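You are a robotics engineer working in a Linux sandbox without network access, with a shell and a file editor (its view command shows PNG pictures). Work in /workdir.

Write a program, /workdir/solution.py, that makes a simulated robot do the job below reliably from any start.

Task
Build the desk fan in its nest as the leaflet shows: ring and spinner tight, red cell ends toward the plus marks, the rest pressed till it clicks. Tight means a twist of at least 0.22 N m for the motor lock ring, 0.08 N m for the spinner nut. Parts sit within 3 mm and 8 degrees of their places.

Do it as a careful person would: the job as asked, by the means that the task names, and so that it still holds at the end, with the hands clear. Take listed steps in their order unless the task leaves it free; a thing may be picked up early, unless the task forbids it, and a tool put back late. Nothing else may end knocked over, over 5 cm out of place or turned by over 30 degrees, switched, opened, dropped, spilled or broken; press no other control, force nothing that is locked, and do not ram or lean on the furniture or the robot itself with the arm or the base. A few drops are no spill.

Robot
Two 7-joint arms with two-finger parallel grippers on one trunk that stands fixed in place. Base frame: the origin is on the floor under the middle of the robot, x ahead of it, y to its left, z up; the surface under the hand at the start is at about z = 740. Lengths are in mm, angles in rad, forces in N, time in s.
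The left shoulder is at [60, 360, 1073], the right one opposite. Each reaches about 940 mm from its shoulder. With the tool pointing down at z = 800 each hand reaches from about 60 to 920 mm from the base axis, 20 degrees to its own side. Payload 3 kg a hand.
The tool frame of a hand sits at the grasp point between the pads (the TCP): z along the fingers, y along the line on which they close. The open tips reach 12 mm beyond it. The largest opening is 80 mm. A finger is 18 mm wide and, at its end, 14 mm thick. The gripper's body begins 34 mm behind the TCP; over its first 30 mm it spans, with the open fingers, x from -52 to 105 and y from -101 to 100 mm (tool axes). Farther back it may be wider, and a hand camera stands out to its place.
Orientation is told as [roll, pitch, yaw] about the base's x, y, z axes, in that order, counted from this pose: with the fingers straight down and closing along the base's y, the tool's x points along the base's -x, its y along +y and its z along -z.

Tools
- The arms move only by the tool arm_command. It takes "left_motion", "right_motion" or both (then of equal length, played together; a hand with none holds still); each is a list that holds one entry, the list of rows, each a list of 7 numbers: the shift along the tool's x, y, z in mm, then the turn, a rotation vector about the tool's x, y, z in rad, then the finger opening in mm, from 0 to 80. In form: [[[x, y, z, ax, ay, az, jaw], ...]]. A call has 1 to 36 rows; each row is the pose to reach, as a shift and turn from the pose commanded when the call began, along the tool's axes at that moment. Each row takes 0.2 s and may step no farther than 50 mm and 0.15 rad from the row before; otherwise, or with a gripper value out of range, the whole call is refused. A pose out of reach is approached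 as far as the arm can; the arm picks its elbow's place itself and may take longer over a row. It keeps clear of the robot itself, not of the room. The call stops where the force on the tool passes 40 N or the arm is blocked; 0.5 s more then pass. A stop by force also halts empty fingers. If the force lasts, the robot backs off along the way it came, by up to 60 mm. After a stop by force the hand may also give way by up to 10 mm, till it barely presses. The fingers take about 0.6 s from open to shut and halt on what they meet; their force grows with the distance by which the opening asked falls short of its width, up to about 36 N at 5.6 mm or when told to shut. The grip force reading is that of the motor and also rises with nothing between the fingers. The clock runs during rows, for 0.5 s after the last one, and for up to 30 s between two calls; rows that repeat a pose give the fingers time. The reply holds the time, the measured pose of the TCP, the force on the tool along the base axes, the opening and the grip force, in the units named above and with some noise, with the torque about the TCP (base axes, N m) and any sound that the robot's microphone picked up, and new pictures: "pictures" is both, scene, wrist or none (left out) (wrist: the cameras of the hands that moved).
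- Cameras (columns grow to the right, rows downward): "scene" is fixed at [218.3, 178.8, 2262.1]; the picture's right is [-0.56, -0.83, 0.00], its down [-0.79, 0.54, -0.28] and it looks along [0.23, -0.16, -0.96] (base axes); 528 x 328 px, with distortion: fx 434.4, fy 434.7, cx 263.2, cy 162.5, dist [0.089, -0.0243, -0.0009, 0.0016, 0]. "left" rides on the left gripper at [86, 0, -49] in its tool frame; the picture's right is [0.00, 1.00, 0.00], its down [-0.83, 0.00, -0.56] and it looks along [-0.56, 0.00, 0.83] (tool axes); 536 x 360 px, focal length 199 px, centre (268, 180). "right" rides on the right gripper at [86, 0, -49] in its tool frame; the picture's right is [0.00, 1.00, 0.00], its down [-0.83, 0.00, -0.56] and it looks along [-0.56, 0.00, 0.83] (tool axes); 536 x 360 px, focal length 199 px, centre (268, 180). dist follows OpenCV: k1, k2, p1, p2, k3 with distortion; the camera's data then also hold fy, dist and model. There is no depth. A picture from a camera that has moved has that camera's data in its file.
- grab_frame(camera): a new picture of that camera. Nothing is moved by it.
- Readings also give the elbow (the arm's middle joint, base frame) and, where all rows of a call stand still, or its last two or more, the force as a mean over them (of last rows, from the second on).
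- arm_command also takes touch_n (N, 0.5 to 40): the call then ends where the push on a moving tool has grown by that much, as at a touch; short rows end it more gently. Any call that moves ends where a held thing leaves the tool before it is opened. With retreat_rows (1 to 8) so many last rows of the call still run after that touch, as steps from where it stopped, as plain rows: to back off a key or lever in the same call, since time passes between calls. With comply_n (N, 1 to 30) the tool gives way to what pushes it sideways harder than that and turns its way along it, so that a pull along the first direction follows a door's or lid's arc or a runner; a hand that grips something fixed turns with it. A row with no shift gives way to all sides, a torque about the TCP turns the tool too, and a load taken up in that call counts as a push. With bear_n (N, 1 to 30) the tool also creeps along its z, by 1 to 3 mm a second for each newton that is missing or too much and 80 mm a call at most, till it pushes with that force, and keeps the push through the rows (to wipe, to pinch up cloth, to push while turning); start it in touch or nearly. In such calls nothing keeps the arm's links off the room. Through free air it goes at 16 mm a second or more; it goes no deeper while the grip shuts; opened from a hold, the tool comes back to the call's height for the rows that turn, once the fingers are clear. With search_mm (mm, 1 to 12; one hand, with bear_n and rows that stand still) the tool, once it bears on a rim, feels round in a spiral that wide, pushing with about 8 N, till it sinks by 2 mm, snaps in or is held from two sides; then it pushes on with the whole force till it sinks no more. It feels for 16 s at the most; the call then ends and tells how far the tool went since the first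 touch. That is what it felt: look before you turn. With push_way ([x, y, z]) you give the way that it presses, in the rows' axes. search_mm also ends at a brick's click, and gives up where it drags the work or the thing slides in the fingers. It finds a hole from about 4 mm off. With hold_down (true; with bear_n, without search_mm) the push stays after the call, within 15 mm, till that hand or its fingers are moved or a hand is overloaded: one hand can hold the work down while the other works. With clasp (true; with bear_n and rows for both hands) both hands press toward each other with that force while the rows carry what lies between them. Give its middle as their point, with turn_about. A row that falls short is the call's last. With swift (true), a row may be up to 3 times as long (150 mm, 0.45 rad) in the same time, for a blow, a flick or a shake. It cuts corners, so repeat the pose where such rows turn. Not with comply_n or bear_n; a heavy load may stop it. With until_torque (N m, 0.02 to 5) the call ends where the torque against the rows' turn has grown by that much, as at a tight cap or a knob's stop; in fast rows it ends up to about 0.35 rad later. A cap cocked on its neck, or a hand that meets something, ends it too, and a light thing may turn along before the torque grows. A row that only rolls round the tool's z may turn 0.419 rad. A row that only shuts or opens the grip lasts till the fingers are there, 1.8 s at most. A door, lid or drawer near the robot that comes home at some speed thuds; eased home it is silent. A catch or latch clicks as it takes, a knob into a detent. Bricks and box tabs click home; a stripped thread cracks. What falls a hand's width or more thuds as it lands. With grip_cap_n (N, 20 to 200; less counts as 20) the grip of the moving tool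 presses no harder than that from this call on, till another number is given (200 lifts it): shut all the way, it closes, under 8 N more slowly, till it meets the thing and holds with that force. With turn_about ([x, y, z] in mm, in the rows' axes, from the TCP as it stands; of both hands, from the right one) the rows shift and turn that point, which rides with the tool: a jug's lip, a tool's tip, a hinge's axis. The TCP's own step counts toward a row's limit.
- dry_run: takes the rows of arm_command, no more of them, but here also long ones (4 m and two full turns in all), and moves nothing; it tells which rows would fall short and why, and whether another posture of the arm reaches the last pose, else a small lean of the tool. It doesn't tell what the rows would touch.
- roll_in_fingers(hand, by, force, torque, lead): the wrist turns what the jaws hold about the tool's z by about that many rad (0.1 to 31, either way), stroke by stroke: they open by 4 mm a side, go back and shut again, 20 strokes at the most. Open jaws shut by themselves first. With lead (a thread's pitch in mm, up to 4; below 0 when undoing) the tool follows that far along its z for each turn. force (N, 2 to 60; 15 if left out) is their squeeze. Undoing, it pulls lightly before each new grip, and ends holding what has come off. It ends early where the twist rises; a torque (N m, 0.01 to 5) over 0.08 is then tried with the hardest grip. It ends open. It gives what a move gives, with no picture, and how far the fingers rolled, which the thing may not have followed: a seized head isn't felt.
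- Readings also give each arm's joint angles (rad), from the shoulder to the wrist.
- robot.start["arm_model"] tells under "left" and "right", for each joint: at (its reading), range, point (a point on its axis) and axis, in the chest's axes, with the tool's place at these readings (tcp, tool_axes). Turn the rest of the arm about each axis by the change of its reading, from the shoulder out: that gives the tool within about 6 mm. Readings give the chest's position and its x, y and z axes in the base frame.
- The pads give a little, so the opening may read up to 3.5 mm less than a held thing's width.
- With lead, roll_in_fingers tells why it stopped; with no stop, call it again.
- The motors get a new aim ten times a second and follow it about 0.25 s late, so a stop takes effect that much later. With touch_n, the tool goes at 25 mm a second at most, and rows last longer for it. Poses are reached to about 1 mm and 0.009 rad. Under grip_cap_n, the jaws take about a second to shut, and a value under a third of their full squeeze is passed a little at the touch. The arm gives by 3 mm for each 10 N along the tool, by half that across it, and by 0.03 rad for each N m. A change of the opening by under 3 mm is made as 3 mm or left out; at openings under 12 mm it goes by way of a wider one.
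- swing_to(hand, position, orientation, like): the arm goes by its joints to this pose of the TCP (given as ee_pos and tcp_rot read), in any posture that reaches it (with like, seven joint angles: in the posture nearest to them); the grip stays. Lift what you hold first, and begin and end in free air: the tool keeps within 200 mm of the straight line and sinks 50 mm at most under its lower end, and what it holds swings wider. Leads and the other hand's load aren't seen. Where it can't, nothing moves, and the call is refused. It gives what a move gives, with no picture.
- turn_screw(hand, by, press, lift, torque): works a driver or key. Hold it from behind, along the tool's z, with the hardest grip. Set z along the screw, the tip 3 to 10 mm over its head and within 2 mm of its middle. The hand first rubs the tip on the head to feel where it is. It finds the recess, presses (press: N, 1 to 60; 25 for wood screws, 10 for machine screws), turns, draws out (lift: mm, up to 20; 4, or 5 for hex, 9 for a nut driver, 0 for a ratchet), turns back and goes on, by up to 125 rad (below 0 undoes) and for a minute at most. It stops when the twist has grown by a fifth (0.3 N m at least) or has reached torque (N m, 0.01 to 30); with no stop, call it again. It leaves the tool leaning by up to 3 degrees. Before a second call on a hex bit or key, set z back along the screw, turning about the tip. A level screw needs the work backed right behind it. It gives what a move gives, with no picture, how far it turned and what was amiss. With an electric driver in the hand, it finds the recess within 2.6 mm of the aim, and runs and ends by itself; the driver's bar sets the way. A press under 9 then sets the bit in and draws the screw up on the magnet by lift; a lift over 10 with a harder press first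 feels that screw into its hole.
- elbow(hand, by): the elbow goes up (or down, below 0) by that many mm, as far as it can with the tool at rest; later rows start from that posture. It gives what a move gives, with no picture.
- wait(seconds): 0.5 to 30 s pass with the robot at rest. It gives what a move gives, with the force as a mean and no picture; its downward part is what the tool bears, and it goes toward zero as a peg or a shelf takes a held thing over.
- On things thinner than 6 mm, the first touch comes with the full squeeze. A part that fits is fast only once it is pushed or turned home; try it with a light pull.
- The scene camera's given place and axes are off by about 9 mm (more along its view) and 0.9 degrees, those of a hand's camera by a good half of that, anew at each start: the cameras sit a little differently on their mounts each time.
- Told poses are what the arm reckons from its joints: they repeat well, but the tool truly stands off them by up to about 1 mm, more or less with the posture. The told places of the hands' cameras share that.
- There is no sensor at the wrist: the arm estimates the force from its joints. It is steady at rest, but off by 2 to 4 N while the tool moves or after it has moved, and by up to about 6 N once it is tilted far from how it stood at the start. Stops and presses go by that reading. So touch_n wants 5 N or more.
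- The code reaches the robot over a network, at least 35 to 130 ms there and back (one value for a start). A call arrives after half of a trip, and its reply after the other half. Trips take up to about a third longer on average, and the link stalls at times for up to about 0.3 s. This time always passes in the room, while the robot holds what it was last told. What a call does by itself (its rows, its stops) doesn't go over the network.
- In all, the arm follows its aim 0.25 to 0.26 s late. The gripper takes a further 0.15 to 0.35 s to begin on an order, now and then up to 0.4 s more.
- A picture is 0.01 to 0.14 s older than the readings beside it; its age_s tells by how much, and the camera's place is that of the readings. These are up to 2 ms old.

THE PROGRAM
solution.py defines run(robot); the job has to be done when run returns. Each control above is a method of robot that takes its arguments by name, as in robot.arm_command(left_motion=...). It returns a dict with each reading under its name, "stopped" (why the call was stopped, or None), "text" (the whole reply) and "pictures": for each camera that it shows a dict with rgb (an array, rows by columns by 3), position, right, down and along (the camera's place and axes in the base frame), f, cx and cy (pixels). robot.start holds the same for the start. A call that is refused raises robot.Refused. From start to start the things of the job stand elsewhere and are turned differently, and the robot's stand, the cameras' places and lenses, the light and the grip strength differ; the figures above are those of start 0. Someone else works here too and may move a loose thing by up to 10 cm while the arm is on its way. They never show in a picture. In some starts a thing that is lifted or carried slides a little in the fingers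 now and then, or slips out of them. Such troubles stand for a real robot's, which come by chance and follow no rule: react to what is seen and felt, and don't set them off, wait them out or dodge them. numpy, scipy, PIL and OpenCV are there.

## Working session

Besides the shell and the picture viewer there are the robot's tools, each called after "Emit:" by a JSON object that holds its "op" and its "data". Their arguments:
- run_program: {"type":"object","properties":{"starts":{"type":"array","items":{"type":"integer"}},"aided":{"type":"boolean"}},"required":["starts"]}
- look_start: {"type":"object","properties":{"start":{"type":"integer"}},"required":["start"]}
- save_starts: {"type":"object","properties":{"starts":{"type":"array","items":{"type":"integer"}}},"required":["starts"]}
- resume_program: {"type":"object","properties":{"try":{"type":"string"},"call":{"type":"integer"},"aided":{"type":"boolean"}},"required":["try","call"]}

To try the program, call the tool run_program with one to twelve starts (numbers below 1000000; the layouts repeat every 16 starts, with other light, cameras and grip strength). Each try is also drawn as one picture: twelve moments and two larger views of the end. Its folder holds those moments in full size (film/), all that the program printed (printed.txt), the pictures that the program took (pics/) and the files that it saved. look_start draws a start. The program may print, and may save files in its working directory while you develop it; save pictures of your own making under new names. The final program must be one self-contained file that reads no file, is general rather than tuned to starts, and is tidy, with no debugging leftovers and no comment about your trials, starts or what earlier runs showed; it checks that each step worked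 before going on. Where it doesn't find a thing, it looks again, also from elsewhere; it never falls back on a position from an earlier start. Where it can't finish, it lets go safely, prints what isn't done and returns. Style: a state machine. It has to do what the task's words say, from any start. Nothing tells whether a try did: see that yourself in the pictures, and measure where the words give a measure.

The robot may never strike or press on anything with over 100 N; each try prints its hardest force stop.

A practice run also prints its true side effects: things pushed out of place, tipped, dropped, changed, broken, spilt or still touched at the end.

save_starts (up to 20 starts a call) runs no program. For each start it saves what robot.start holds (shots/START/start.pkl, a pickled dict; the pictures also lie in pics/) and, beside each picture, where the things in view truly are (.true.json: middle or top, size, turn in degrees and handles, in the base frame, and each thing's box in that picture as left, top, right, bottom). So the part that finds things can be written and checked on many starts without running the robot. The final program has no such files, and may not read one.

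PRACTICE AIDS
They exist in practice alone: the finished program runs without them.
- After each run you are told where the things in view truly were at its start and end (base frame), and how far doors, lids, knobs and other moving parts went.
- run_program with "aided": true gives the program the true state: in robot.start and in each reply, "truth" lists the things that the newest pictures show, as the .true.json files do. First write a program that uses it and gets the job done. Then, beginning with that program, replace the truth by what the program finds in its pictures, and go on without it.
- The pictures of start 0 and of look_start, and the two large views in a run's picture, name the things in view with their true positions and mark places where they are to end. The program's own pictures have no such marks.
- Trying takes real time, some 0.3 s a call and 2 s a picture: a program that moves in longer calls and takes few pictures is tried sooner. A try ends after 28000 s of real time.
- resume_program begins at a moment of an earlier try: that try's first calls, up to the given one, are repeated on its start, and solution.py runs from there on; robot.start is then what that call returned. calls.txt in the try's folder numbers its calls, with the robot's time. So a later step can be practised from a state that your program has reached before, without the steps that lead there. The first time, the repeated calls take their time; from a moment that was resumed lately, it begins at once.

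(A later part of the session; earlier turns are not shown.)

View /workdir/tmp/m_left.png

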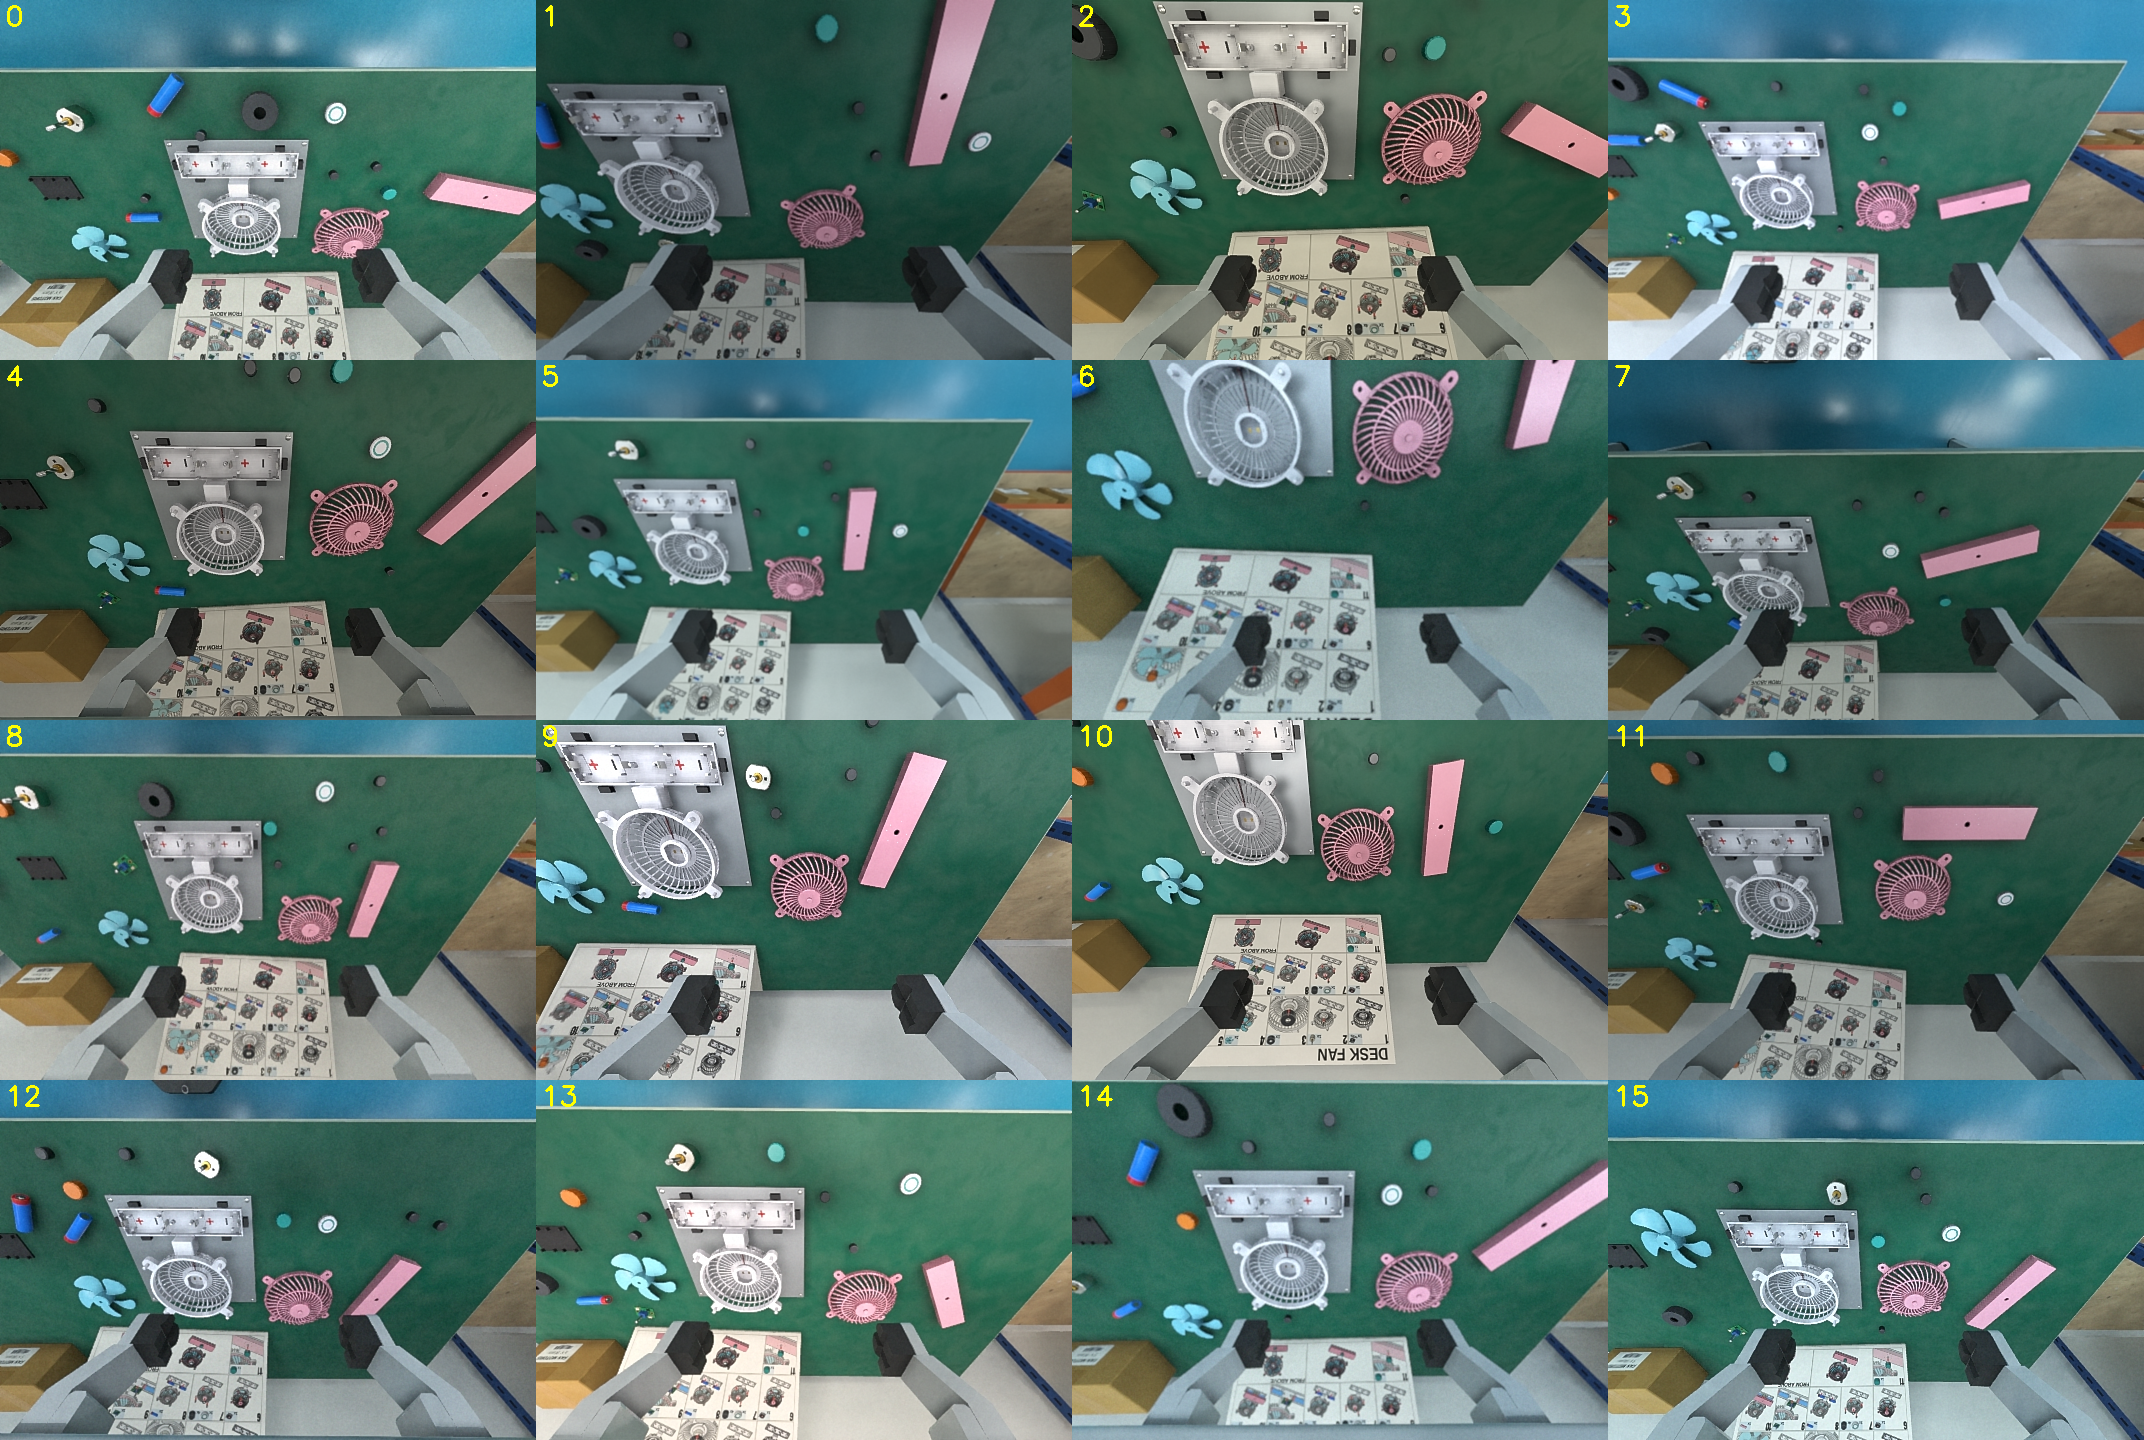

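View /workdir/tmp/m_scene.png

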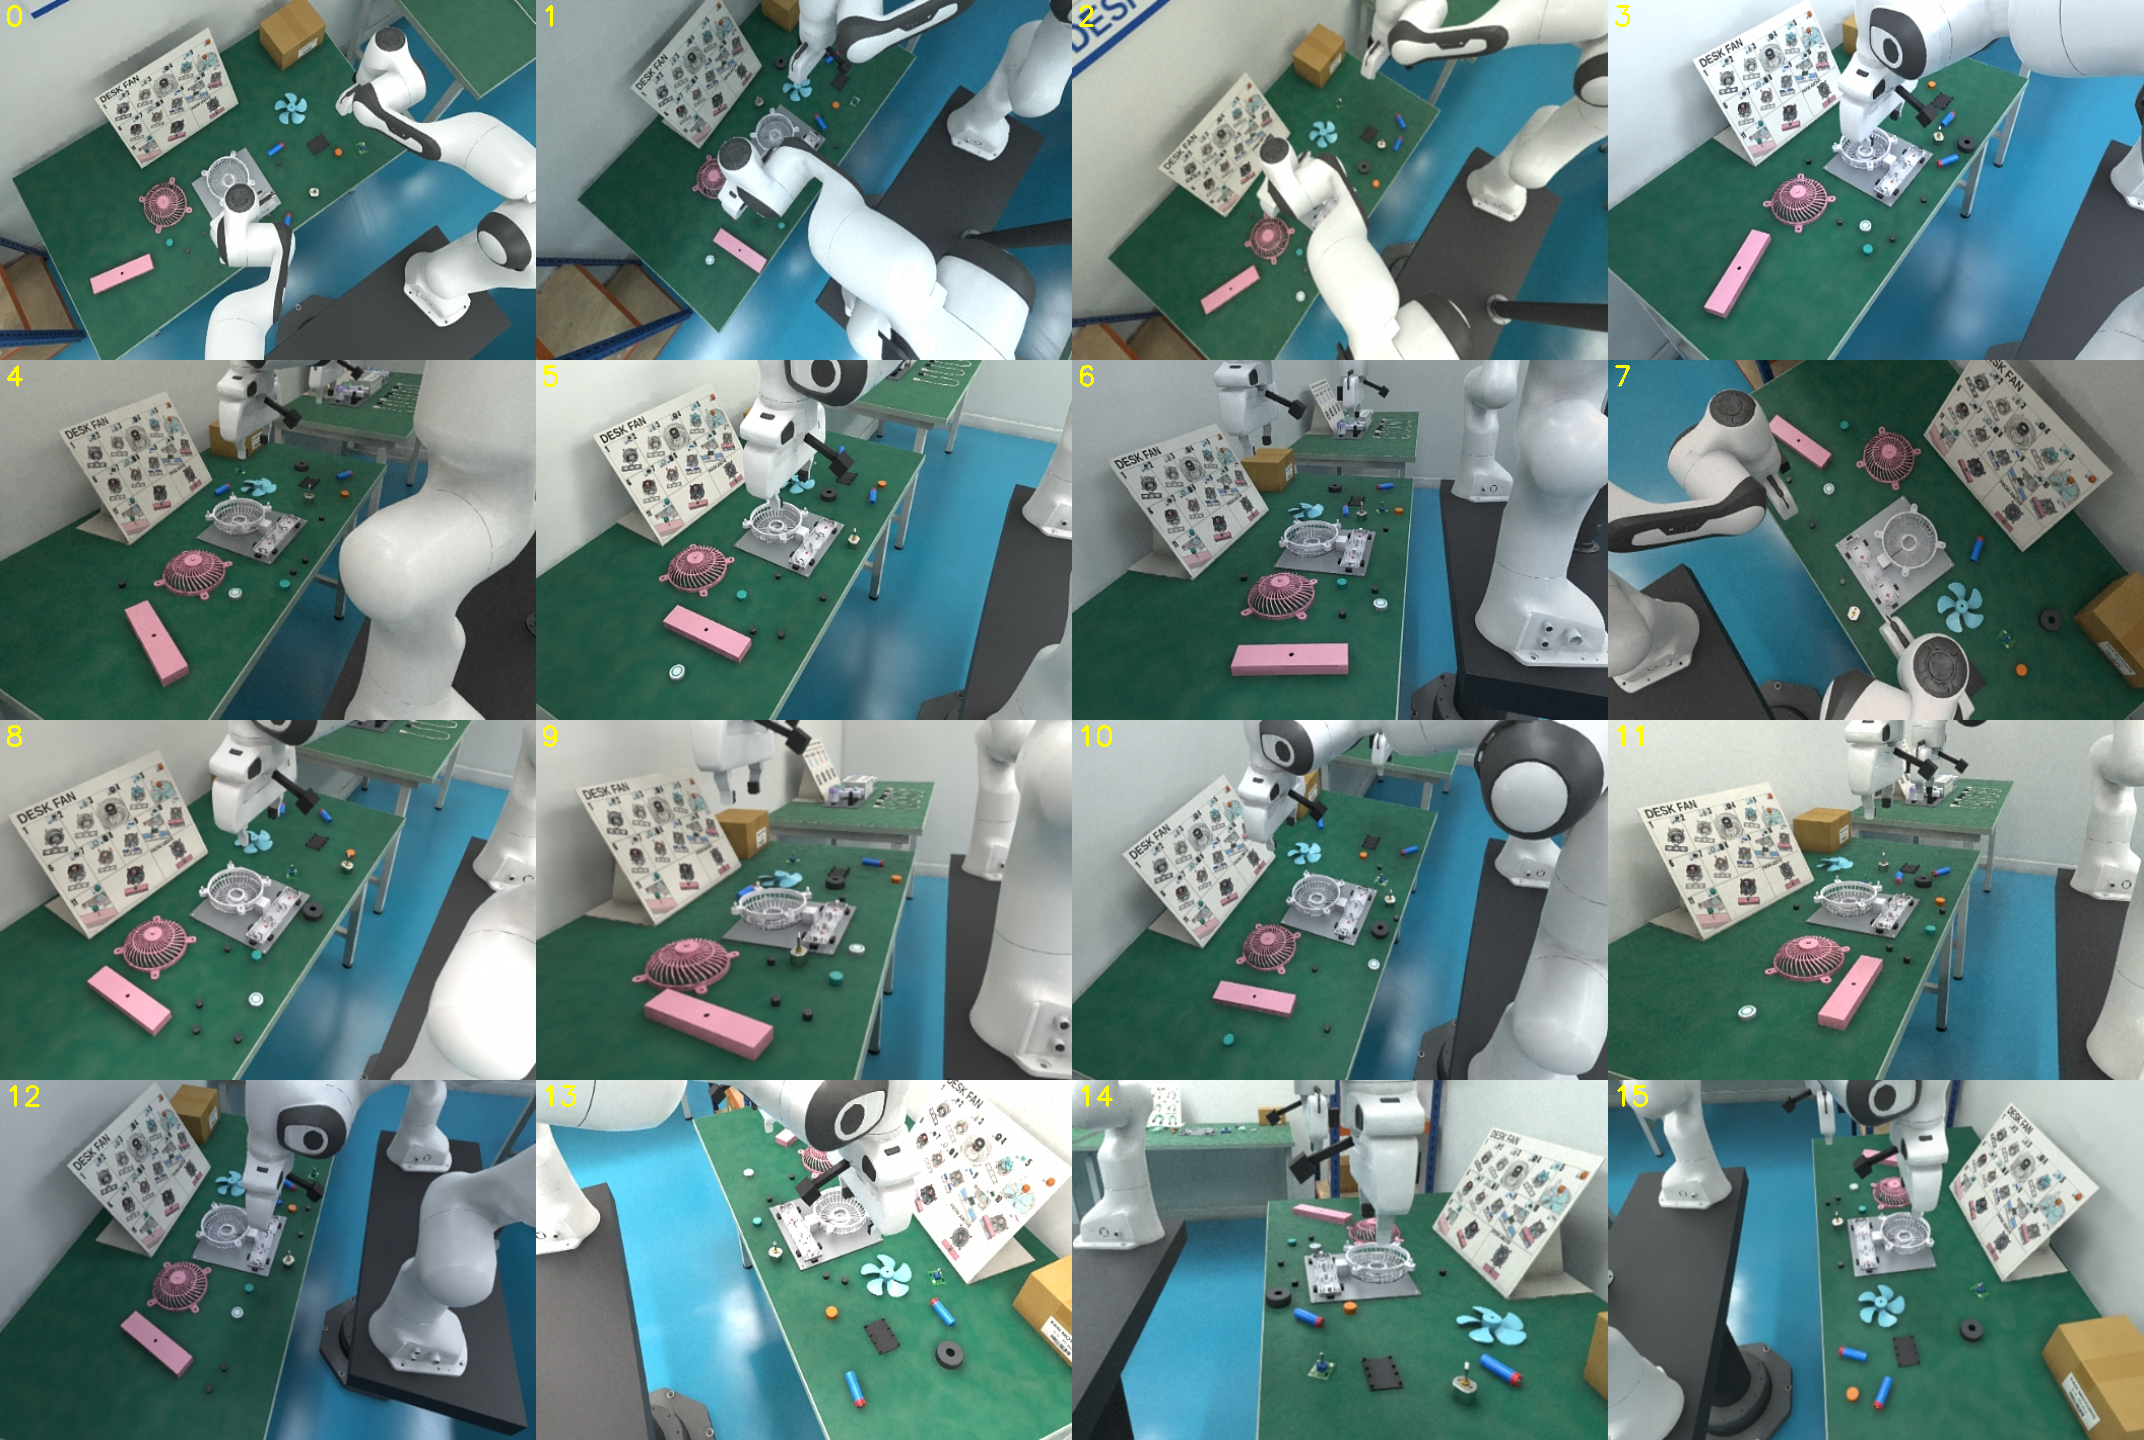

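```bash
cd /workdir; mkdir -p dev; cat > dev/base0.py <<'E'
import numpy as np, cv2, pickle, time, os
from scipy.spatial.transform import Rotation as Rot
R0=np.diag([-1.,1,-1])
CAMP=np.array([86.,0,-49])
CAMR=np.array([[0,1,0],[-0.8275,0,-0.5615],[-0.5615,0,0.8275]]).T
def rpy(r): return Rot.from_euler('xyz',r).as_matrix()@R0
class B:
    def __init__(s,robot):
        s.r=robot; s.last=robot.start; s.n=0; s.log=[]
    def pose(s,h): return np.array(s.last[h+'_ee_pos']),rpy(s.last[h+'_tcp_rot'])
    def rows(s,h,p,R,jaw,step=40,astep=0.13,hold=0):
        p0,Rc=s.pose(h)
        d=Rc.T@(np.array(p)-p0); w=Rot.from_matrix(Rc.T@R).as_rotvec()
        n=int(max(1,np.ceil(np.linalg.norm(d)/step),np.ceil(np.linalg.norm(w)/astep)))
        rows=[[*map(float,d*(i+1)/n),*map(float,w*(i+1)/n),float(jaw)] for i in range(n)]
        return rows+[rows[-1]]*hold
    def cmd(s,h,rows,pictures=None,**kw):
        if pictures: kw['pictures']=pictures
        s.last=s.r.arm_command(**{h+'_motion':[rows]},**kw); return s.last
    def go(s,h,p,R,jaw=80,pictures=None,step=40,hold=0,**kw):
        return s.cmd(h,s.rows(h,p,R,jaw,step=step,hold=hold),pictures,**kw)
    def keep(s,h,name):
        pic=s.last['pictures'][h]
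        rec={k:v for k,v in s.last.items() if k!='pictures'}; rec['pic']=pic; rec['name']=name; rec['hand']=h
        s.log.append(rec); cv2.imwrite(f'v_{name}.png',pic['rgb'][...,::-1])
    def save(s): pickle.dump(s.log,open('log.pkl','wb'))
    def look(s,h,target,dist,elev,azim,name,jaw=80):
        # camera looks at target from dist; view direction has elevation elev below horizontal and azimuth azim
        R=rpy([0,-(np.arcsin(0.8275)-elev),azim])
        a=R@CAMR[:,2]
        c=np.array(target)-a*dist
        p=c-R@CAMP
        r=s.go(h,p,R,jaw,'wrist'); s.keep(h,name)
        print(name,np.round(p,1),r[h+'_ee_pos'],r['stopped'])
E
cat dev/base0.py > solution.py; cat >> solution.py <<'E'
def run(robot):
    b=B(robot)
    for t in robot.start['truth']: print(t)
    print(os.getcwd())
    h='left'
    b.look(h,[863,17,873],330,0.6,0,'leaf_all')
    print(b.last['text'])
    print({k:v for k,v in b.last.items() if k not in('text','pictures','truth')})
    for i,y in enumerate([120,17,-90]):
        for j,(x,z) in enumerate([(890,920),(850,850),(820,800)]):
            b.look(h,[x,y,z],150,0.6,0,f'leaf{i}{j}')
    b.save()
E
```

```text
(no output)
```

Emit:
{"op": "run_program", "data": {"starts": [9], "aided": true}}

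```text
start 9: the program ran to its end; ended at 15 s after 10 calls; force stops 1, the hardest at 49 N; side effects: none; picture: runs/003_start9/film.png
truly, at the start (base frame, mm): fan motor middle [425.0, 284.0, 769.0], turned 172.0 degrees; fan propeller middle [609.0, -114.0, 750.0], turned -72.0 degrees; front guard middle [614.0, 356.0, 763.0], turned 180.0 degrees; speed board middle [629.0, -283.0, 756.0], turned 70.0 degrees; motor lock ring middle [452.0, -113.0, 750.0], turned 51.0 degrees; spinner nut middle [301.0, -192.0, 747.0], turned 172.0 degrees; centre cap middle [330.0, 214.0, 745.0], turned 79.0 degrees; retaining cap middle [363.0, 432.0, 746.0], turned -15.0 degrees; retaining cap middle [412.0, -20.0, 746.0], turned -159.0 degrees; retaining cap middle [422.0, 413.0, 746.0], turned -41.0 degrees; retaining cap middle [473.0, 302.0, 746.0], turned 162.0 degrees; battery cell middle [655.0, 13.0, 749.0], turned -101.0 degrees; battery cell middle [383.0, -312.0, 749.0], turned 172.0 degrees; foot cover middle [499.0, 494.0, 750.0], turned 169.0 degrees; speed knob middle [344.0, 328.0, 748.0], turned 35.0 degrees; desk fan leaflet middle [863.0, 17.0, 873.0], turned -91.0 degrees
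truly, at the end (base frame, mm): fan motor middle [425.0, 284.0, 769.0], turned 172.0 degrees; fan propeller middle [609.0, -114.0, 750.0], turned -72.0 degrees; front guard middle [614.0, 356.0, 763.0], turned 180.0 degrees; speed board middle [629.0, -283.0, 756.0], turned 70.0 degrees; motor lock ring middle [452.0, -113.0, 750.0], turned 51.0 degrees; spinner nut middle [301.0, -192.0, 747.0], turned 172.0 degrees; centre cap middle [330.0, 214.0, 745.0], turned 79.0 degrees; retaining cap middle [363.0, 432.0, 746.0], turned -15.0 degrees; retaining cap middle [412.0, -20.0, 746.0], turned -159.0 degrees; retaining cap middle [422.0, 413.0, 746.0], turned -41.0 degrees; retaining cap middle [473.0, 302.0, 746.0], turned 162.0 degrees; battery cell middle [655.0, 13.0, 749.0], turned -101.0 degrees; battery cell middle [383.0, -312.0, 749.0], turned 172.0 degrees; foot cover middle [499.0, 494.0, 750.0], turned 169.0 degrees; speed knob middle [344.0, 328.0, 748.0], turned 35.0 degrees; desk fan leaflet middle [863.0, 17.0, 873.0], turned -91.0 degrees
0.646]
left_elbow: [216.9, 300.0, 1353.0]
right_ee_pos: [668.4, -138.3, 1057.0]
right_tcp_rot: [0.032, 0.016, -0.063]
right_ft_force: [0.1, -1.5, 0.1]
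right_torque: [0.09, 0.01, -0.12]
right_grip_width: 79.9
right_grasp_force: 0.0
right_joint angles: [0.279, 0.314, 0.07, 1.684, 0.014, 1.145, 0.403]
right_elbow: [226.9, -306.1, 1348.0]
left joints allow a turn about the tool's z of: [4.712, -1.396]
chest position: [0.2, -0.3, 1072.9]
chest axes: [[1.0, -0.0002, -0.0002], [0.0002, 1.0, 0.0003], [0.0002, -0.0003, 1.0]]
stops so far: 1, the hardest at 49 N
stopped in row 10 (right hand): the force on the tool passed its limit at 49 N (the readings are from after the stop) (hand on the other arm); the commanded pose is now the measured one
{'stopped': 'stopped in row 10 (right hand): the force on the tool passed its limit at 49 N (the readings are from after the stop) (hand on the other arm); the commanded pose is now the measured one', 'clock': 2.6, 'left_ee_pos': [672.3, 57.5, 1043.0], 'left_tcp_rot': [-0.039, -0.349, -0.019], 'left_ft_force': [0.3, 0.2, -0.4], 'left_torque': [0.02, -0.19, 0.13], 'left_grip_width': 79.9, 'left_grasp_force': 0.1, 'left_joint angles': [0.244, 0.29, 0.248, 1.871, -0.295, 0.677, 0.646], 'left_elbow': [216.9, 300.0, 1353.0], 'right_ee_pos': [668.4, -138.3, 1057.0], 'right_tcp_rot': [0.032, 0.016, -0.063], 'right_ft_force': [0.1, -1.5, 0.1], 'right_torque': [0.09, 0.01, -0.12], 'right_grip_width': 79.9, 'right_grasp_force': 0.0, 'right_joint angles': [0.279, 0.314, 0.07, 1.684, 0.014, 1.145, 0.403], 'right_elbow': [226.9, -306.1, 1348.0], "left joints allow a turn about the tool's z of": [4.712, -1.396], 'chest position': [0.2, -0.3, 1072.9], 'chest axes': [[1.0, -0.0002, -0.0002], [0.0002, 1.0, 0.0003], [0.0002, -0.0003, 1.0]], 'stops so far': '1, the hardest at 49 N', 'stopped in row 10 (right hand)': 'the force on the tool passed its limit at 49 N (the readings are from after the stop) (hand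 on the other arm); the commanded pose is now the measured one'}
leaf00 [864.2 120.  990.6] [863.0, 124.6, 992.2] None
leaf01 [824.2 120.  920.6] [824.6, 120.5, 921.5] None
leaf02 [794.2 120.  870.6] [793.7, 120.2, 871.1] None
leaf10 [864.2  17.  990.6] [855.1, 30.1, 973.6] None
leaf11 [824.2  17.  920.6] [823.7, 17.2, 920.2] None
leaf12 [794.2  17.  870.6] [794.5, 17.7, 871.0] None
leaf20 [864.2 -90.  990.6] [819.0, -20.7, 911.8] None
leaf21 [824.2 -90.  920.6] [819.2, -20.7, 912.6] None
leaf22 [794.2 -90.  870.6] [819.3, -20.7, 912.6] None
```

```bash
cd /workdir; ls runs/003_start9 runs/003_start9/*/ | head -80; head -c 2500 runs/003_start9/printed.txt | tail -c 1200; cat runs/003_start9/calls.txt | cut -c1-200; python3 -c "
import cv2,numpy as np,glob
d='runs/003_start9/'
f=lambda n:cv2.resize(cv2.imread(glob.glob(d+'**/v_'+n+'.png',recursive=True)[0])[::-1,::-1],None,fx=1.8,fy=1.8,interpolation=cv2.INTER_CUBIC)
cv2.imwrite('tmp/a.png',np.vstack([np.hstack([f('leaf00'),f('leaf10')]),np.hstack([f('leaf01'),f('leaf11')])]))
"
```

```text
runs/003_start9:
calls.txt
film
film.png
log.pkl
pics
printed.txt
solution.py
v_leaf00.png
v_leaf01.png
v_leaf02.png
v_leaf10.png
v_leaf11.png
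v_leaf12.png
v_leaf20.png
v_leaf21.png
v_leaf22.png
v_leaf_all.png

runs/003_start9/film/:
00_0s.png
01_0s.png
02_6s.png
03_6s.png
04_6s.png
05_6s.png
06_12s.png
07_12s.png
08_12s.png
09_12s.png
10_15s.png
11_15s.png

runs/003_start9/pics/:
000_left.json
000_left.png
000_right.json
000_right.png
000_scene.json
000_scene.png
001_left.json
001_left.png
002_left.json
002_left.png
003_left.json
003_left.png
005_left.json
005_left.png
006_left.json
006_left.png
007_left.json
007_left.png
008_left.json
008_left.png
010_left.json
010_left.png
011_left.json
011_left.png
012_left.json
012_left.png
centre': [422.0, 413.0, 746.0], 'size': [16.0, 16.0, 13.0], 'yaw': -41.0, 'tilt': 0, 'foot_top_z': [740.0, 753.0]}
{'name': 'retaining cap', 'centre': [473.0, 302.0, 746.0], 'size': [16.0, 16.0, 13.0], 'yaw': 162.0, 'tilt': 0, 'foot_top_z': [740.0, 753.0]}
{'name': 'battery cell', 'centre': [655.0, 13.0, 749.0], 'size': [65.0, 18.0, 18.0], 'yaw': -101.0, 'tilt': 0, 'foot_top_z': [740.0, 758.0]}
{'name': 'battery cell', 'centre': [383.0, -312.0, 749.0], 'size': [65.0, 18.0, 18.0], 'yaw': 172.0, 'tilt': 0, 'foot_top_z': [740.0, 758.0]}
{'name': 'foot cover', 'centre': [499.0, 494.0, 750.0], 'size': [200.0, 48.0, 20.0], 'yaw': 169.0, 'tilt': 0, 'foot_top_z': [740.0, 760.0]}
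{'name': 'speed knob', 'centre': [344.0, 328.0, 748.0], 'size': [24.0, 24.0, 15.0], 'yaw': 35.0, 'tilt': 0, 'foot_top_z': [740.0, 755.0]}
{'name': 'desk fan leaflet', 'centre': [863.0, 17.0, 873.0], 'size': [420.0, 193.0, 265.0], 'yaw': -91.0, 'tilt': 0, 'foot_top_z': [740.0, 1005.0]}
/workdir/runs/003_start9
leaf_all [ 688.6   17.  1045.2] [672.3, 57.5, 1043.0] stopped in row 10 (right hand): the force on the tool passed its limit at 49 N (the readings are from after the stop) (hand on the other arm); the commande1 2.6 s arm_command
2 4.6 s arm_command
3 5.8 s arm_command
4 6.9 s arm_command
5 9.5 s arm_command
6 10.6 s arm_command
7 11.8 s arm_command
8 12.9 s arm_command
9 13.7 s arm_command
10 14.5 s arm_command
```

View /workdir/tmp/a.png

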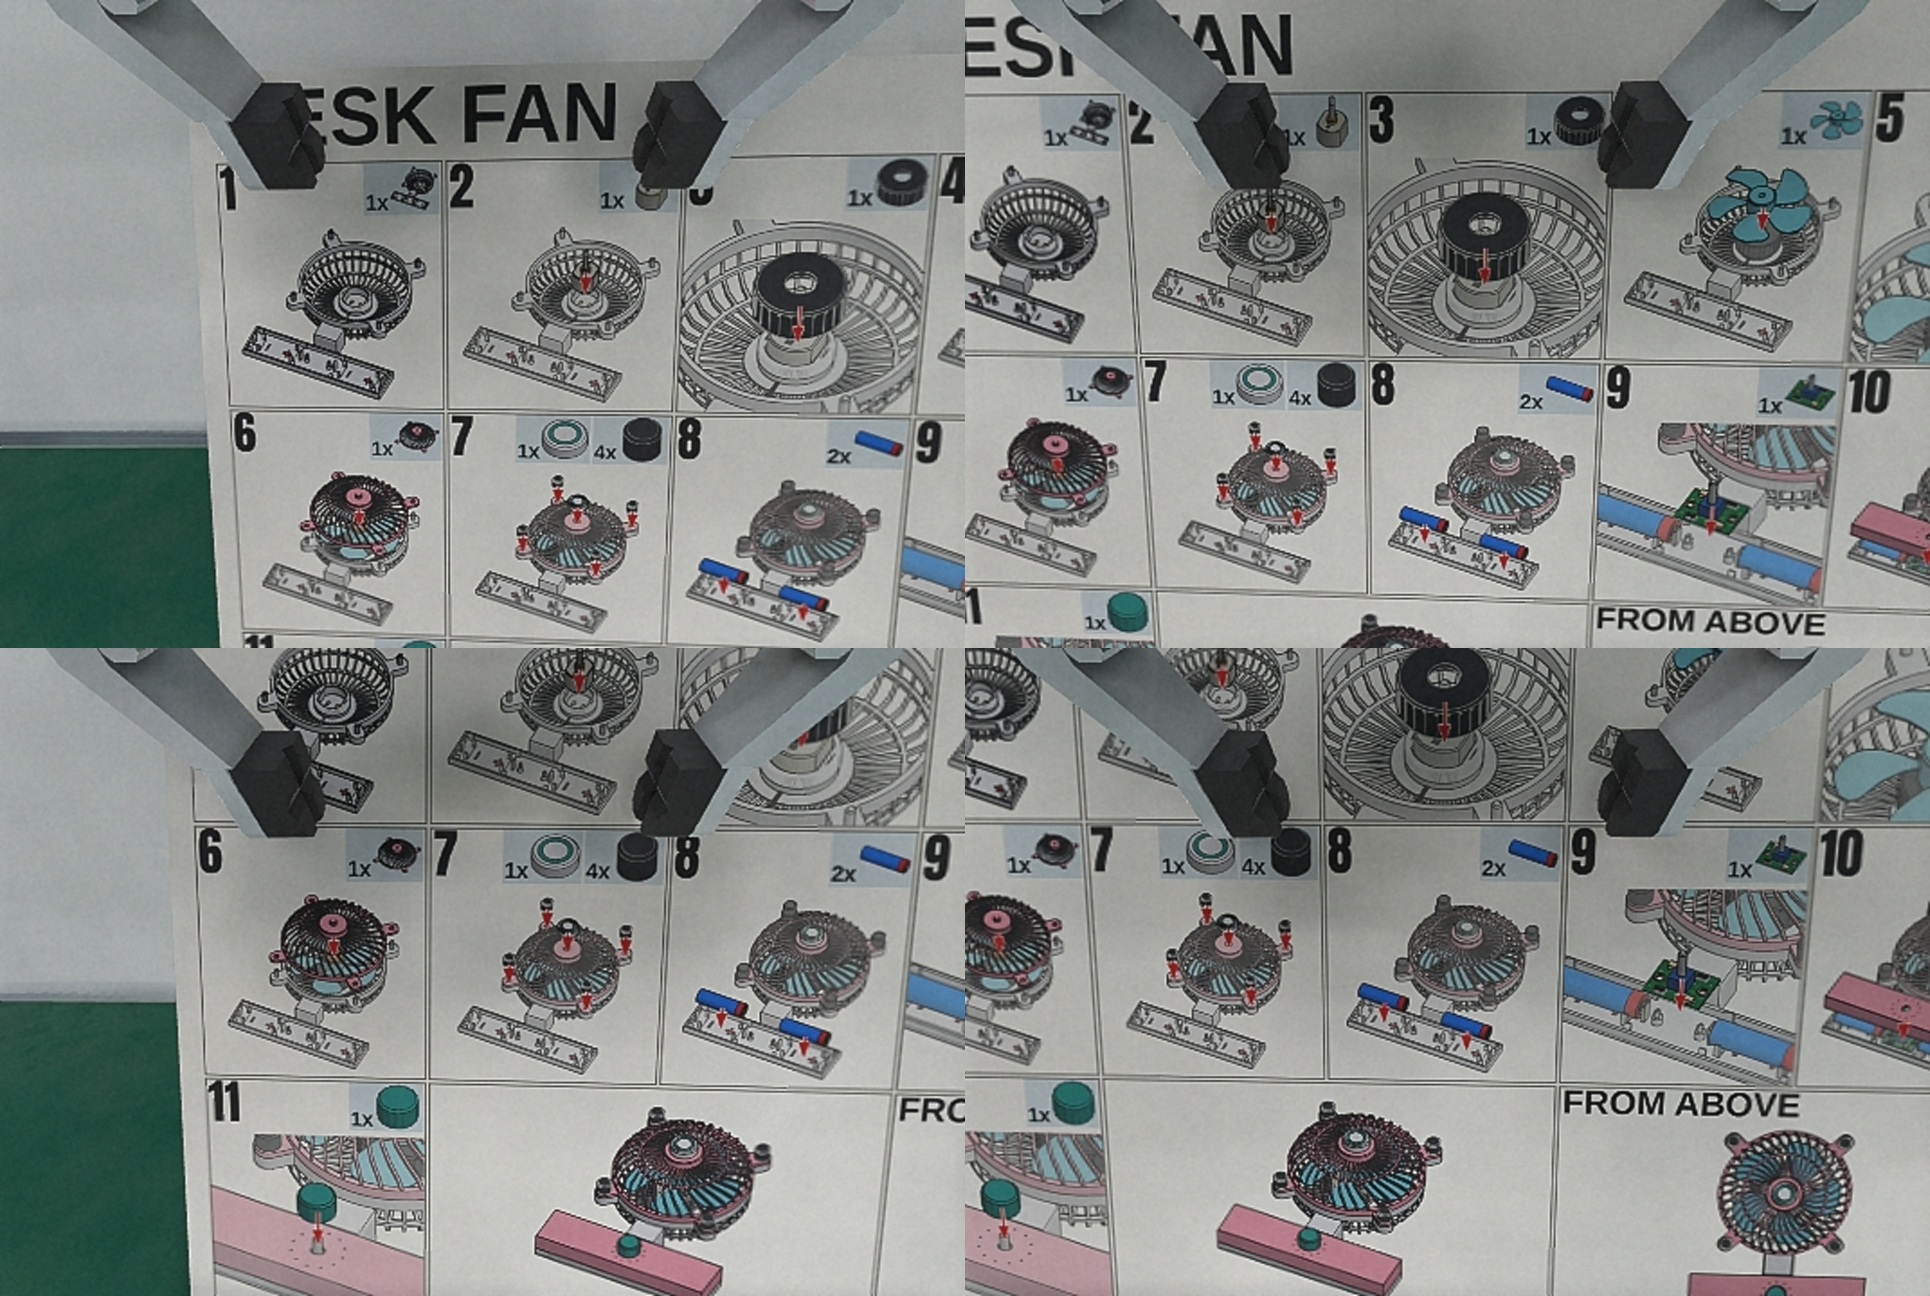

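```bash
cd /workdir; cat >> dev/base0.py <<'E'
    def under(s,h,xy,z,yaw,name,off=60,jaw=80):
        R=rpy([0,0,yaw]); p=np.array([xy[0],xy[1],z])-R@np.array([off,0,0])
        p0,_=s.pose(h)
        if np.linalg.norm(p-p0)>150 and p0[2]<880:
            s.go(h,[p0[0],p0[1],880],s.pose(h)[1],jaw); s.go(h,[p[0],p[1],880],R,jaw)
        r=s.go(h,p,R,jaw,'wrist',hold=1); s.keep(h,name)
        print(name,np.round(p,1),r[h+'_ee_pos'],r['stopped'])
    def park(s,h):
        sg=1 if h=='left' else -1
        p0,R=s.pose(h)
        s.go(h,[p0[0],p0[1],max(p0[2],1000)],R)
        s.go(h,[400,sg*560,1050],rpy([0,0,0]))
def truth(robot,name,i=0):
    return [t for t in robot.start['truth'] if t['name']==name][i]
E
cat dev/base0.py > solution.py; cat >> solution.py <<'E'
def run(robot):
    b=B(robot)
    b.park('left')
    h='right'
    for j,(x,z) in enumerate([(870,890),(845,850),(820,805)]):
        b.look(h,[x,-140,z],125,0.6,0,f'leafr{j}')
    b.look(h,[845,-70,850],120,0.6,0,f'leafr3')
    b.go(h,[600,-150,950],rpy([0,0,0]))
    for n in ['fan propeller','speed board','motor lock ring','spinner nut']:
        t=truth(robot,n); k=n.split()[-1]
        b.under(h,t['centre'],t['foot_top_z'][1]+25,0,k+'0',off=60)
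        b.under(h,t['centre'],t['foot_top_z'][1]+25,0,k+'1',off=0)
    t=truth(robot,'speed board')
    b.under(h,t['centre'],800,1.4,'board2',off=20)
    t=truth(robot,'battery cell',1)
    b.under(h,t['centre'],790,0,'cell0',off=50)
    b.park(h); h='left'
    b.go(h,[500,130,900],rpy([0,0,0]))
    for nm,xy,z in [('hub',(540,130),820),('foot',(412,130),800),('footl',(412,190),800),('footr',(412,70),800)]:
        b.under(h,xy,max(z,820),0,nm+'0',off=70)
        b.under(h,xy,z,0,nm+'1',off=0)
    for n in ['fan motor','front guard','centre cap','retaining cap','speed knob','foot cover']:
        t=truth(robot,n); k=n.replace(' ','')
        b.under(h,t['centre'],max(815,t['foot_top_z'][1]+25),0,k+'0',off=60)
        b.under(h,t['centre'],t['foot_top_z'][1]+18,0,k+'1',off=0)
    for t in b.last['truth']: print(t)
    b.save()
E
```

```text
(no output)
```

Emit:
{"op": "run_program", "data": {"starts": [9], "aided": true}}

```text
start 9: the program ran to its end; ended at 94 s after 58 calls; force stops 0; side effects: none; picture: runs/004_start9/film.png
truly, at the start (base frame, mm): fan motor middle [425.0, 284.0, 769.0], turned 172.0 degrees; fan propeller middle [609.0, -114.0, 750.0], turned -72.0 degrees; front guard middle [614.0, 356.0, 763.0], turned 180.0 degrees; speed board middle [629.0, -283.0, 756.0], turned 70.0 degrees; motor lock ring middle [452.0, -113.0, 750.0], turned 51.0 degrees; spinner nut middle [301.0, -192.0, 747.0], turned 172.0 degrees; centre cap middle [330.0, 214.0, 745.0], turned 79.0 degrees; retaining cap middle [363.0, 432.0, 746.0], turned -15.0 degrees; retaining cap middle [412.0, -20.0, 746.0], turned -159.0 degrees; retaining cap middle [422.0, 413.0, 746.0], turned -41.0 degrees; retaining cap middle [473.0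, 302.0, 746.0], turned 162.0 degrees; battery cell middle [655.0, 13.0, 749.0], turned -101.0 degrees; battery cell middle [383.0, -312.0, 749.0], turned 172.0 degrees; foot cover middle [499.0, 494.0, 750.0], turned 169.0 degrees; speed knob middle [344.0, 328.0, 748.0], turned 35.0 degrees; desk fan leaflet middle [863.0, 17.0, 873.0], turned -91.0 degrees
truly, at the end (base frame, mm): fan motor middle [425.0, 284.0, 769.0], turned 172.0 degrees; fan propeller middle [609.0, -114.0, 750.0], turned -72.0 degrees; front guard middle [614.0, 356.0, 763.0], turned 180.0 degrees; speed board middle [629.0, -283.0, 756.0], turned 70.0 degrees; motor lock ring middle [452.0, -113.0, 750.0], turned 51.0 degrees; spinner nut middle [301.0, -192.0, 747.0], turned 172.0 degrees; centre cap middle [330.0, 214.0, 745.0], turned 79.0 degrees; retaining cap middle [363.0, 432.0, 746.0], turned -15.0 degrees; retaining cap middle [412.0, -20.0, 746.0], turned -159.0 degrees; retaining cap middle [422.0, 413.0, 746.0], turned -41.0 degrees; retaining cap middle [473.0, 302.0, 746.0], turned 162.0 degrees; battery cell middle [655.0, 13.0, 749.0], turned -101.0 degrees; battery cell middle [383.0, -312.0, 749.0], turned 172.0 degrees; foot cover middle [499.0, 494.0, 750.0], turned 169.0 degrees; speed knob middle [344.0, 328.0, 748.0], turned 35.0 degrees; desk fan body middle [498.0, 130.0, 773.0], turned -90.0 degrees
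31.7, 771.4] None
speedknob0 [404. 328. 815.] [404.3, 328.4, 814.5] None
speedknob1 [344. 328. 773.] [343.8, 328.3, 773.2] None
footcover0 [559. 494. 815.] [559.9, 493.3, 815.6] None
footcover1 [499. 494. 778.] [498.7, 493.8, 777.9] None
{'name': 'fan motor', 'centre': [425.0, 284.0, 769.0], 'size': [28.0, 34.0, 58.0], 'yaw': 172.0, 'tilt': 0, 'foot_top_z': [740.0, 798.0]}
{'name': 'fan propeller', 'centre': [609.0, -114.0, 750.0], 'size': [118.0, 122.0, 21.0], 'yaw': -72.0, 'tilt': 0, 'foot_top_z': [740.0, 761.0]}
{'name': 'front guard', 'centre': [614.0, 356.0, 763.0], 'size': [148.0, 148.0, 46.0], 'yaw': 180.0, 'tilt': 0, 'foot_top_z': [740.0, 786.0]}
{'name': 'speed board', 'centre': [629.0, -283.0, 756.0], 'size': [42.0, 32.0, 32.0], 'yaw': 70.0, 'tilt': 0, 'foot_top_z': [740.0, 772.0]}
{'name': 'motor lock ring', 'centre': [452.0, -113.0, 750.0], 'size': [53.0, 53.0, 20.0], 'yaw': 51.0, 'tilt': 0, 'foot_top_z': [740.0, 760.0]}
{'name': 'spinner nut', 'centre': [301.0, -192.0, 747.0], 'size': [26.0, 26.0, 14.0], 'yaw': 172.0, 'tilt': 0, 'foot_top_z': [740.0, 754.0]}
{'name': 'centre cap', 'centre': [330.0, 214.0, 745.0], 'size': [30.0, 30.0, 10.0], 'yaw': 79.0, 'tilt': 0, 'foot_top_z': [740.0, 749.0]}
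{'name': 'retaining cap', 'centre': [363.0, 432.0, 746.0], 'size': [16.0, 16.0, 13.0], 'yaw': -15.0, 'tilt': 0, 'foot_top_z': [740.0, 753.0]}
{'name': 'retaining cap', 'centre': [412.0, -20.0, 746.0], 'size': [16.0, 16.0, 13.0], 'yaw': -159.0, 'tilt': 0, 'foot_top_z': [740.0, 753.0]}
{'name': 'retaining cap', 'centre': [422.0, 413.0, 746.0], 'size': [16.0, 16.0, 13.0], 'yaw': -41.0, 'tilt': 0, 'foot_top_z': [740.0, 753.0]}
{'name': 'retaining cap', 'centre': [473.0, 302.0, 746.0], 'size': [16.0, 16.0, 13.0], 'yaw': 162.0, 'tilt': 0, 'foot_top_z': [740.0, 753.0]}
{'name': 'battery cell', 'centre': [655.0, 13.0, 749.0], 'size': [65.0, 18.0, 18.0], 'yaw': -101.0, 'tilt': 0, 'foot_top_z': [740.0, 758.0]}
{'name': 'battery cell', 'centre': [383.0, -312.0, 749.0], 'size': [65.0, 18.0, 18.0], 'yaw': 172.0, 'tilt': 0, 'foot_top_z': [740.0, 758.0]}
{'name': 'foot cover', 'centre': [499.0, 494.0, 750.0], 'size': [200.0, 48.0, 20.0], 'yaw': 169.0, 'tilt': 0, 'foot_top_z': [740.0, 760.0]}
{'name': 'speed knob', 'centre': [344.0, 328.0, 748.0], 'size': [24.0, 24.0, 15.0], 'yaw': 35.0, 'tilt': 0, 'foot_top_z': [740.0, 755.0]}
{'name': 'desk fan body', 'centre': [498.0, 130.0, 773.0], 'size': [200.0, 222.0, 53.0], 'yaw': -90.0, 'tilt': 0, 'foot_top_z': [746.0, 799.0]}
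```

```bash
cd /workdir; cat > dev/mont.py <<'E'
import cv2,numpy as np,sys,glob
def mont(d,names,out='tmp/a.png',cols=2,fx=1.8,flip=False,crop=None):
    ims=[]
    for n in names:
        im=cv2.imread(f'{d}/v_{n}.png')
        if crop: im=im[crop[1]:crop[3],crop[0]:crop[2]]
        if flip: im=im[::-1,::-1]
        im=cv2.resize(im,None,fx=fx,fy=fx,interpolation=cv2.INTER_CUBIC); cv2.putText(im,n,(5,22),0,0.7,(0,255,255),2); ims.append(im)
    while len(ims)%cols: ims.append(np.zeros_like(ims[0]))
    cv2.imwrite(out,np.vstack([np.hstack(ims[i:i+cols]) for i in range(0,len(ims),cols)]))
E
python3 -c "
import sys; sys.path.insert(0,'dev')
from mont import *
d='runs/004_start9'
mont(d,['leafr0','leafr1','leafr2','leafr3'],flip=True)
mont(d,['hub0','hub1','foot0','foot1'],'tmp/b.png')
"
```

```text
(no output)
```

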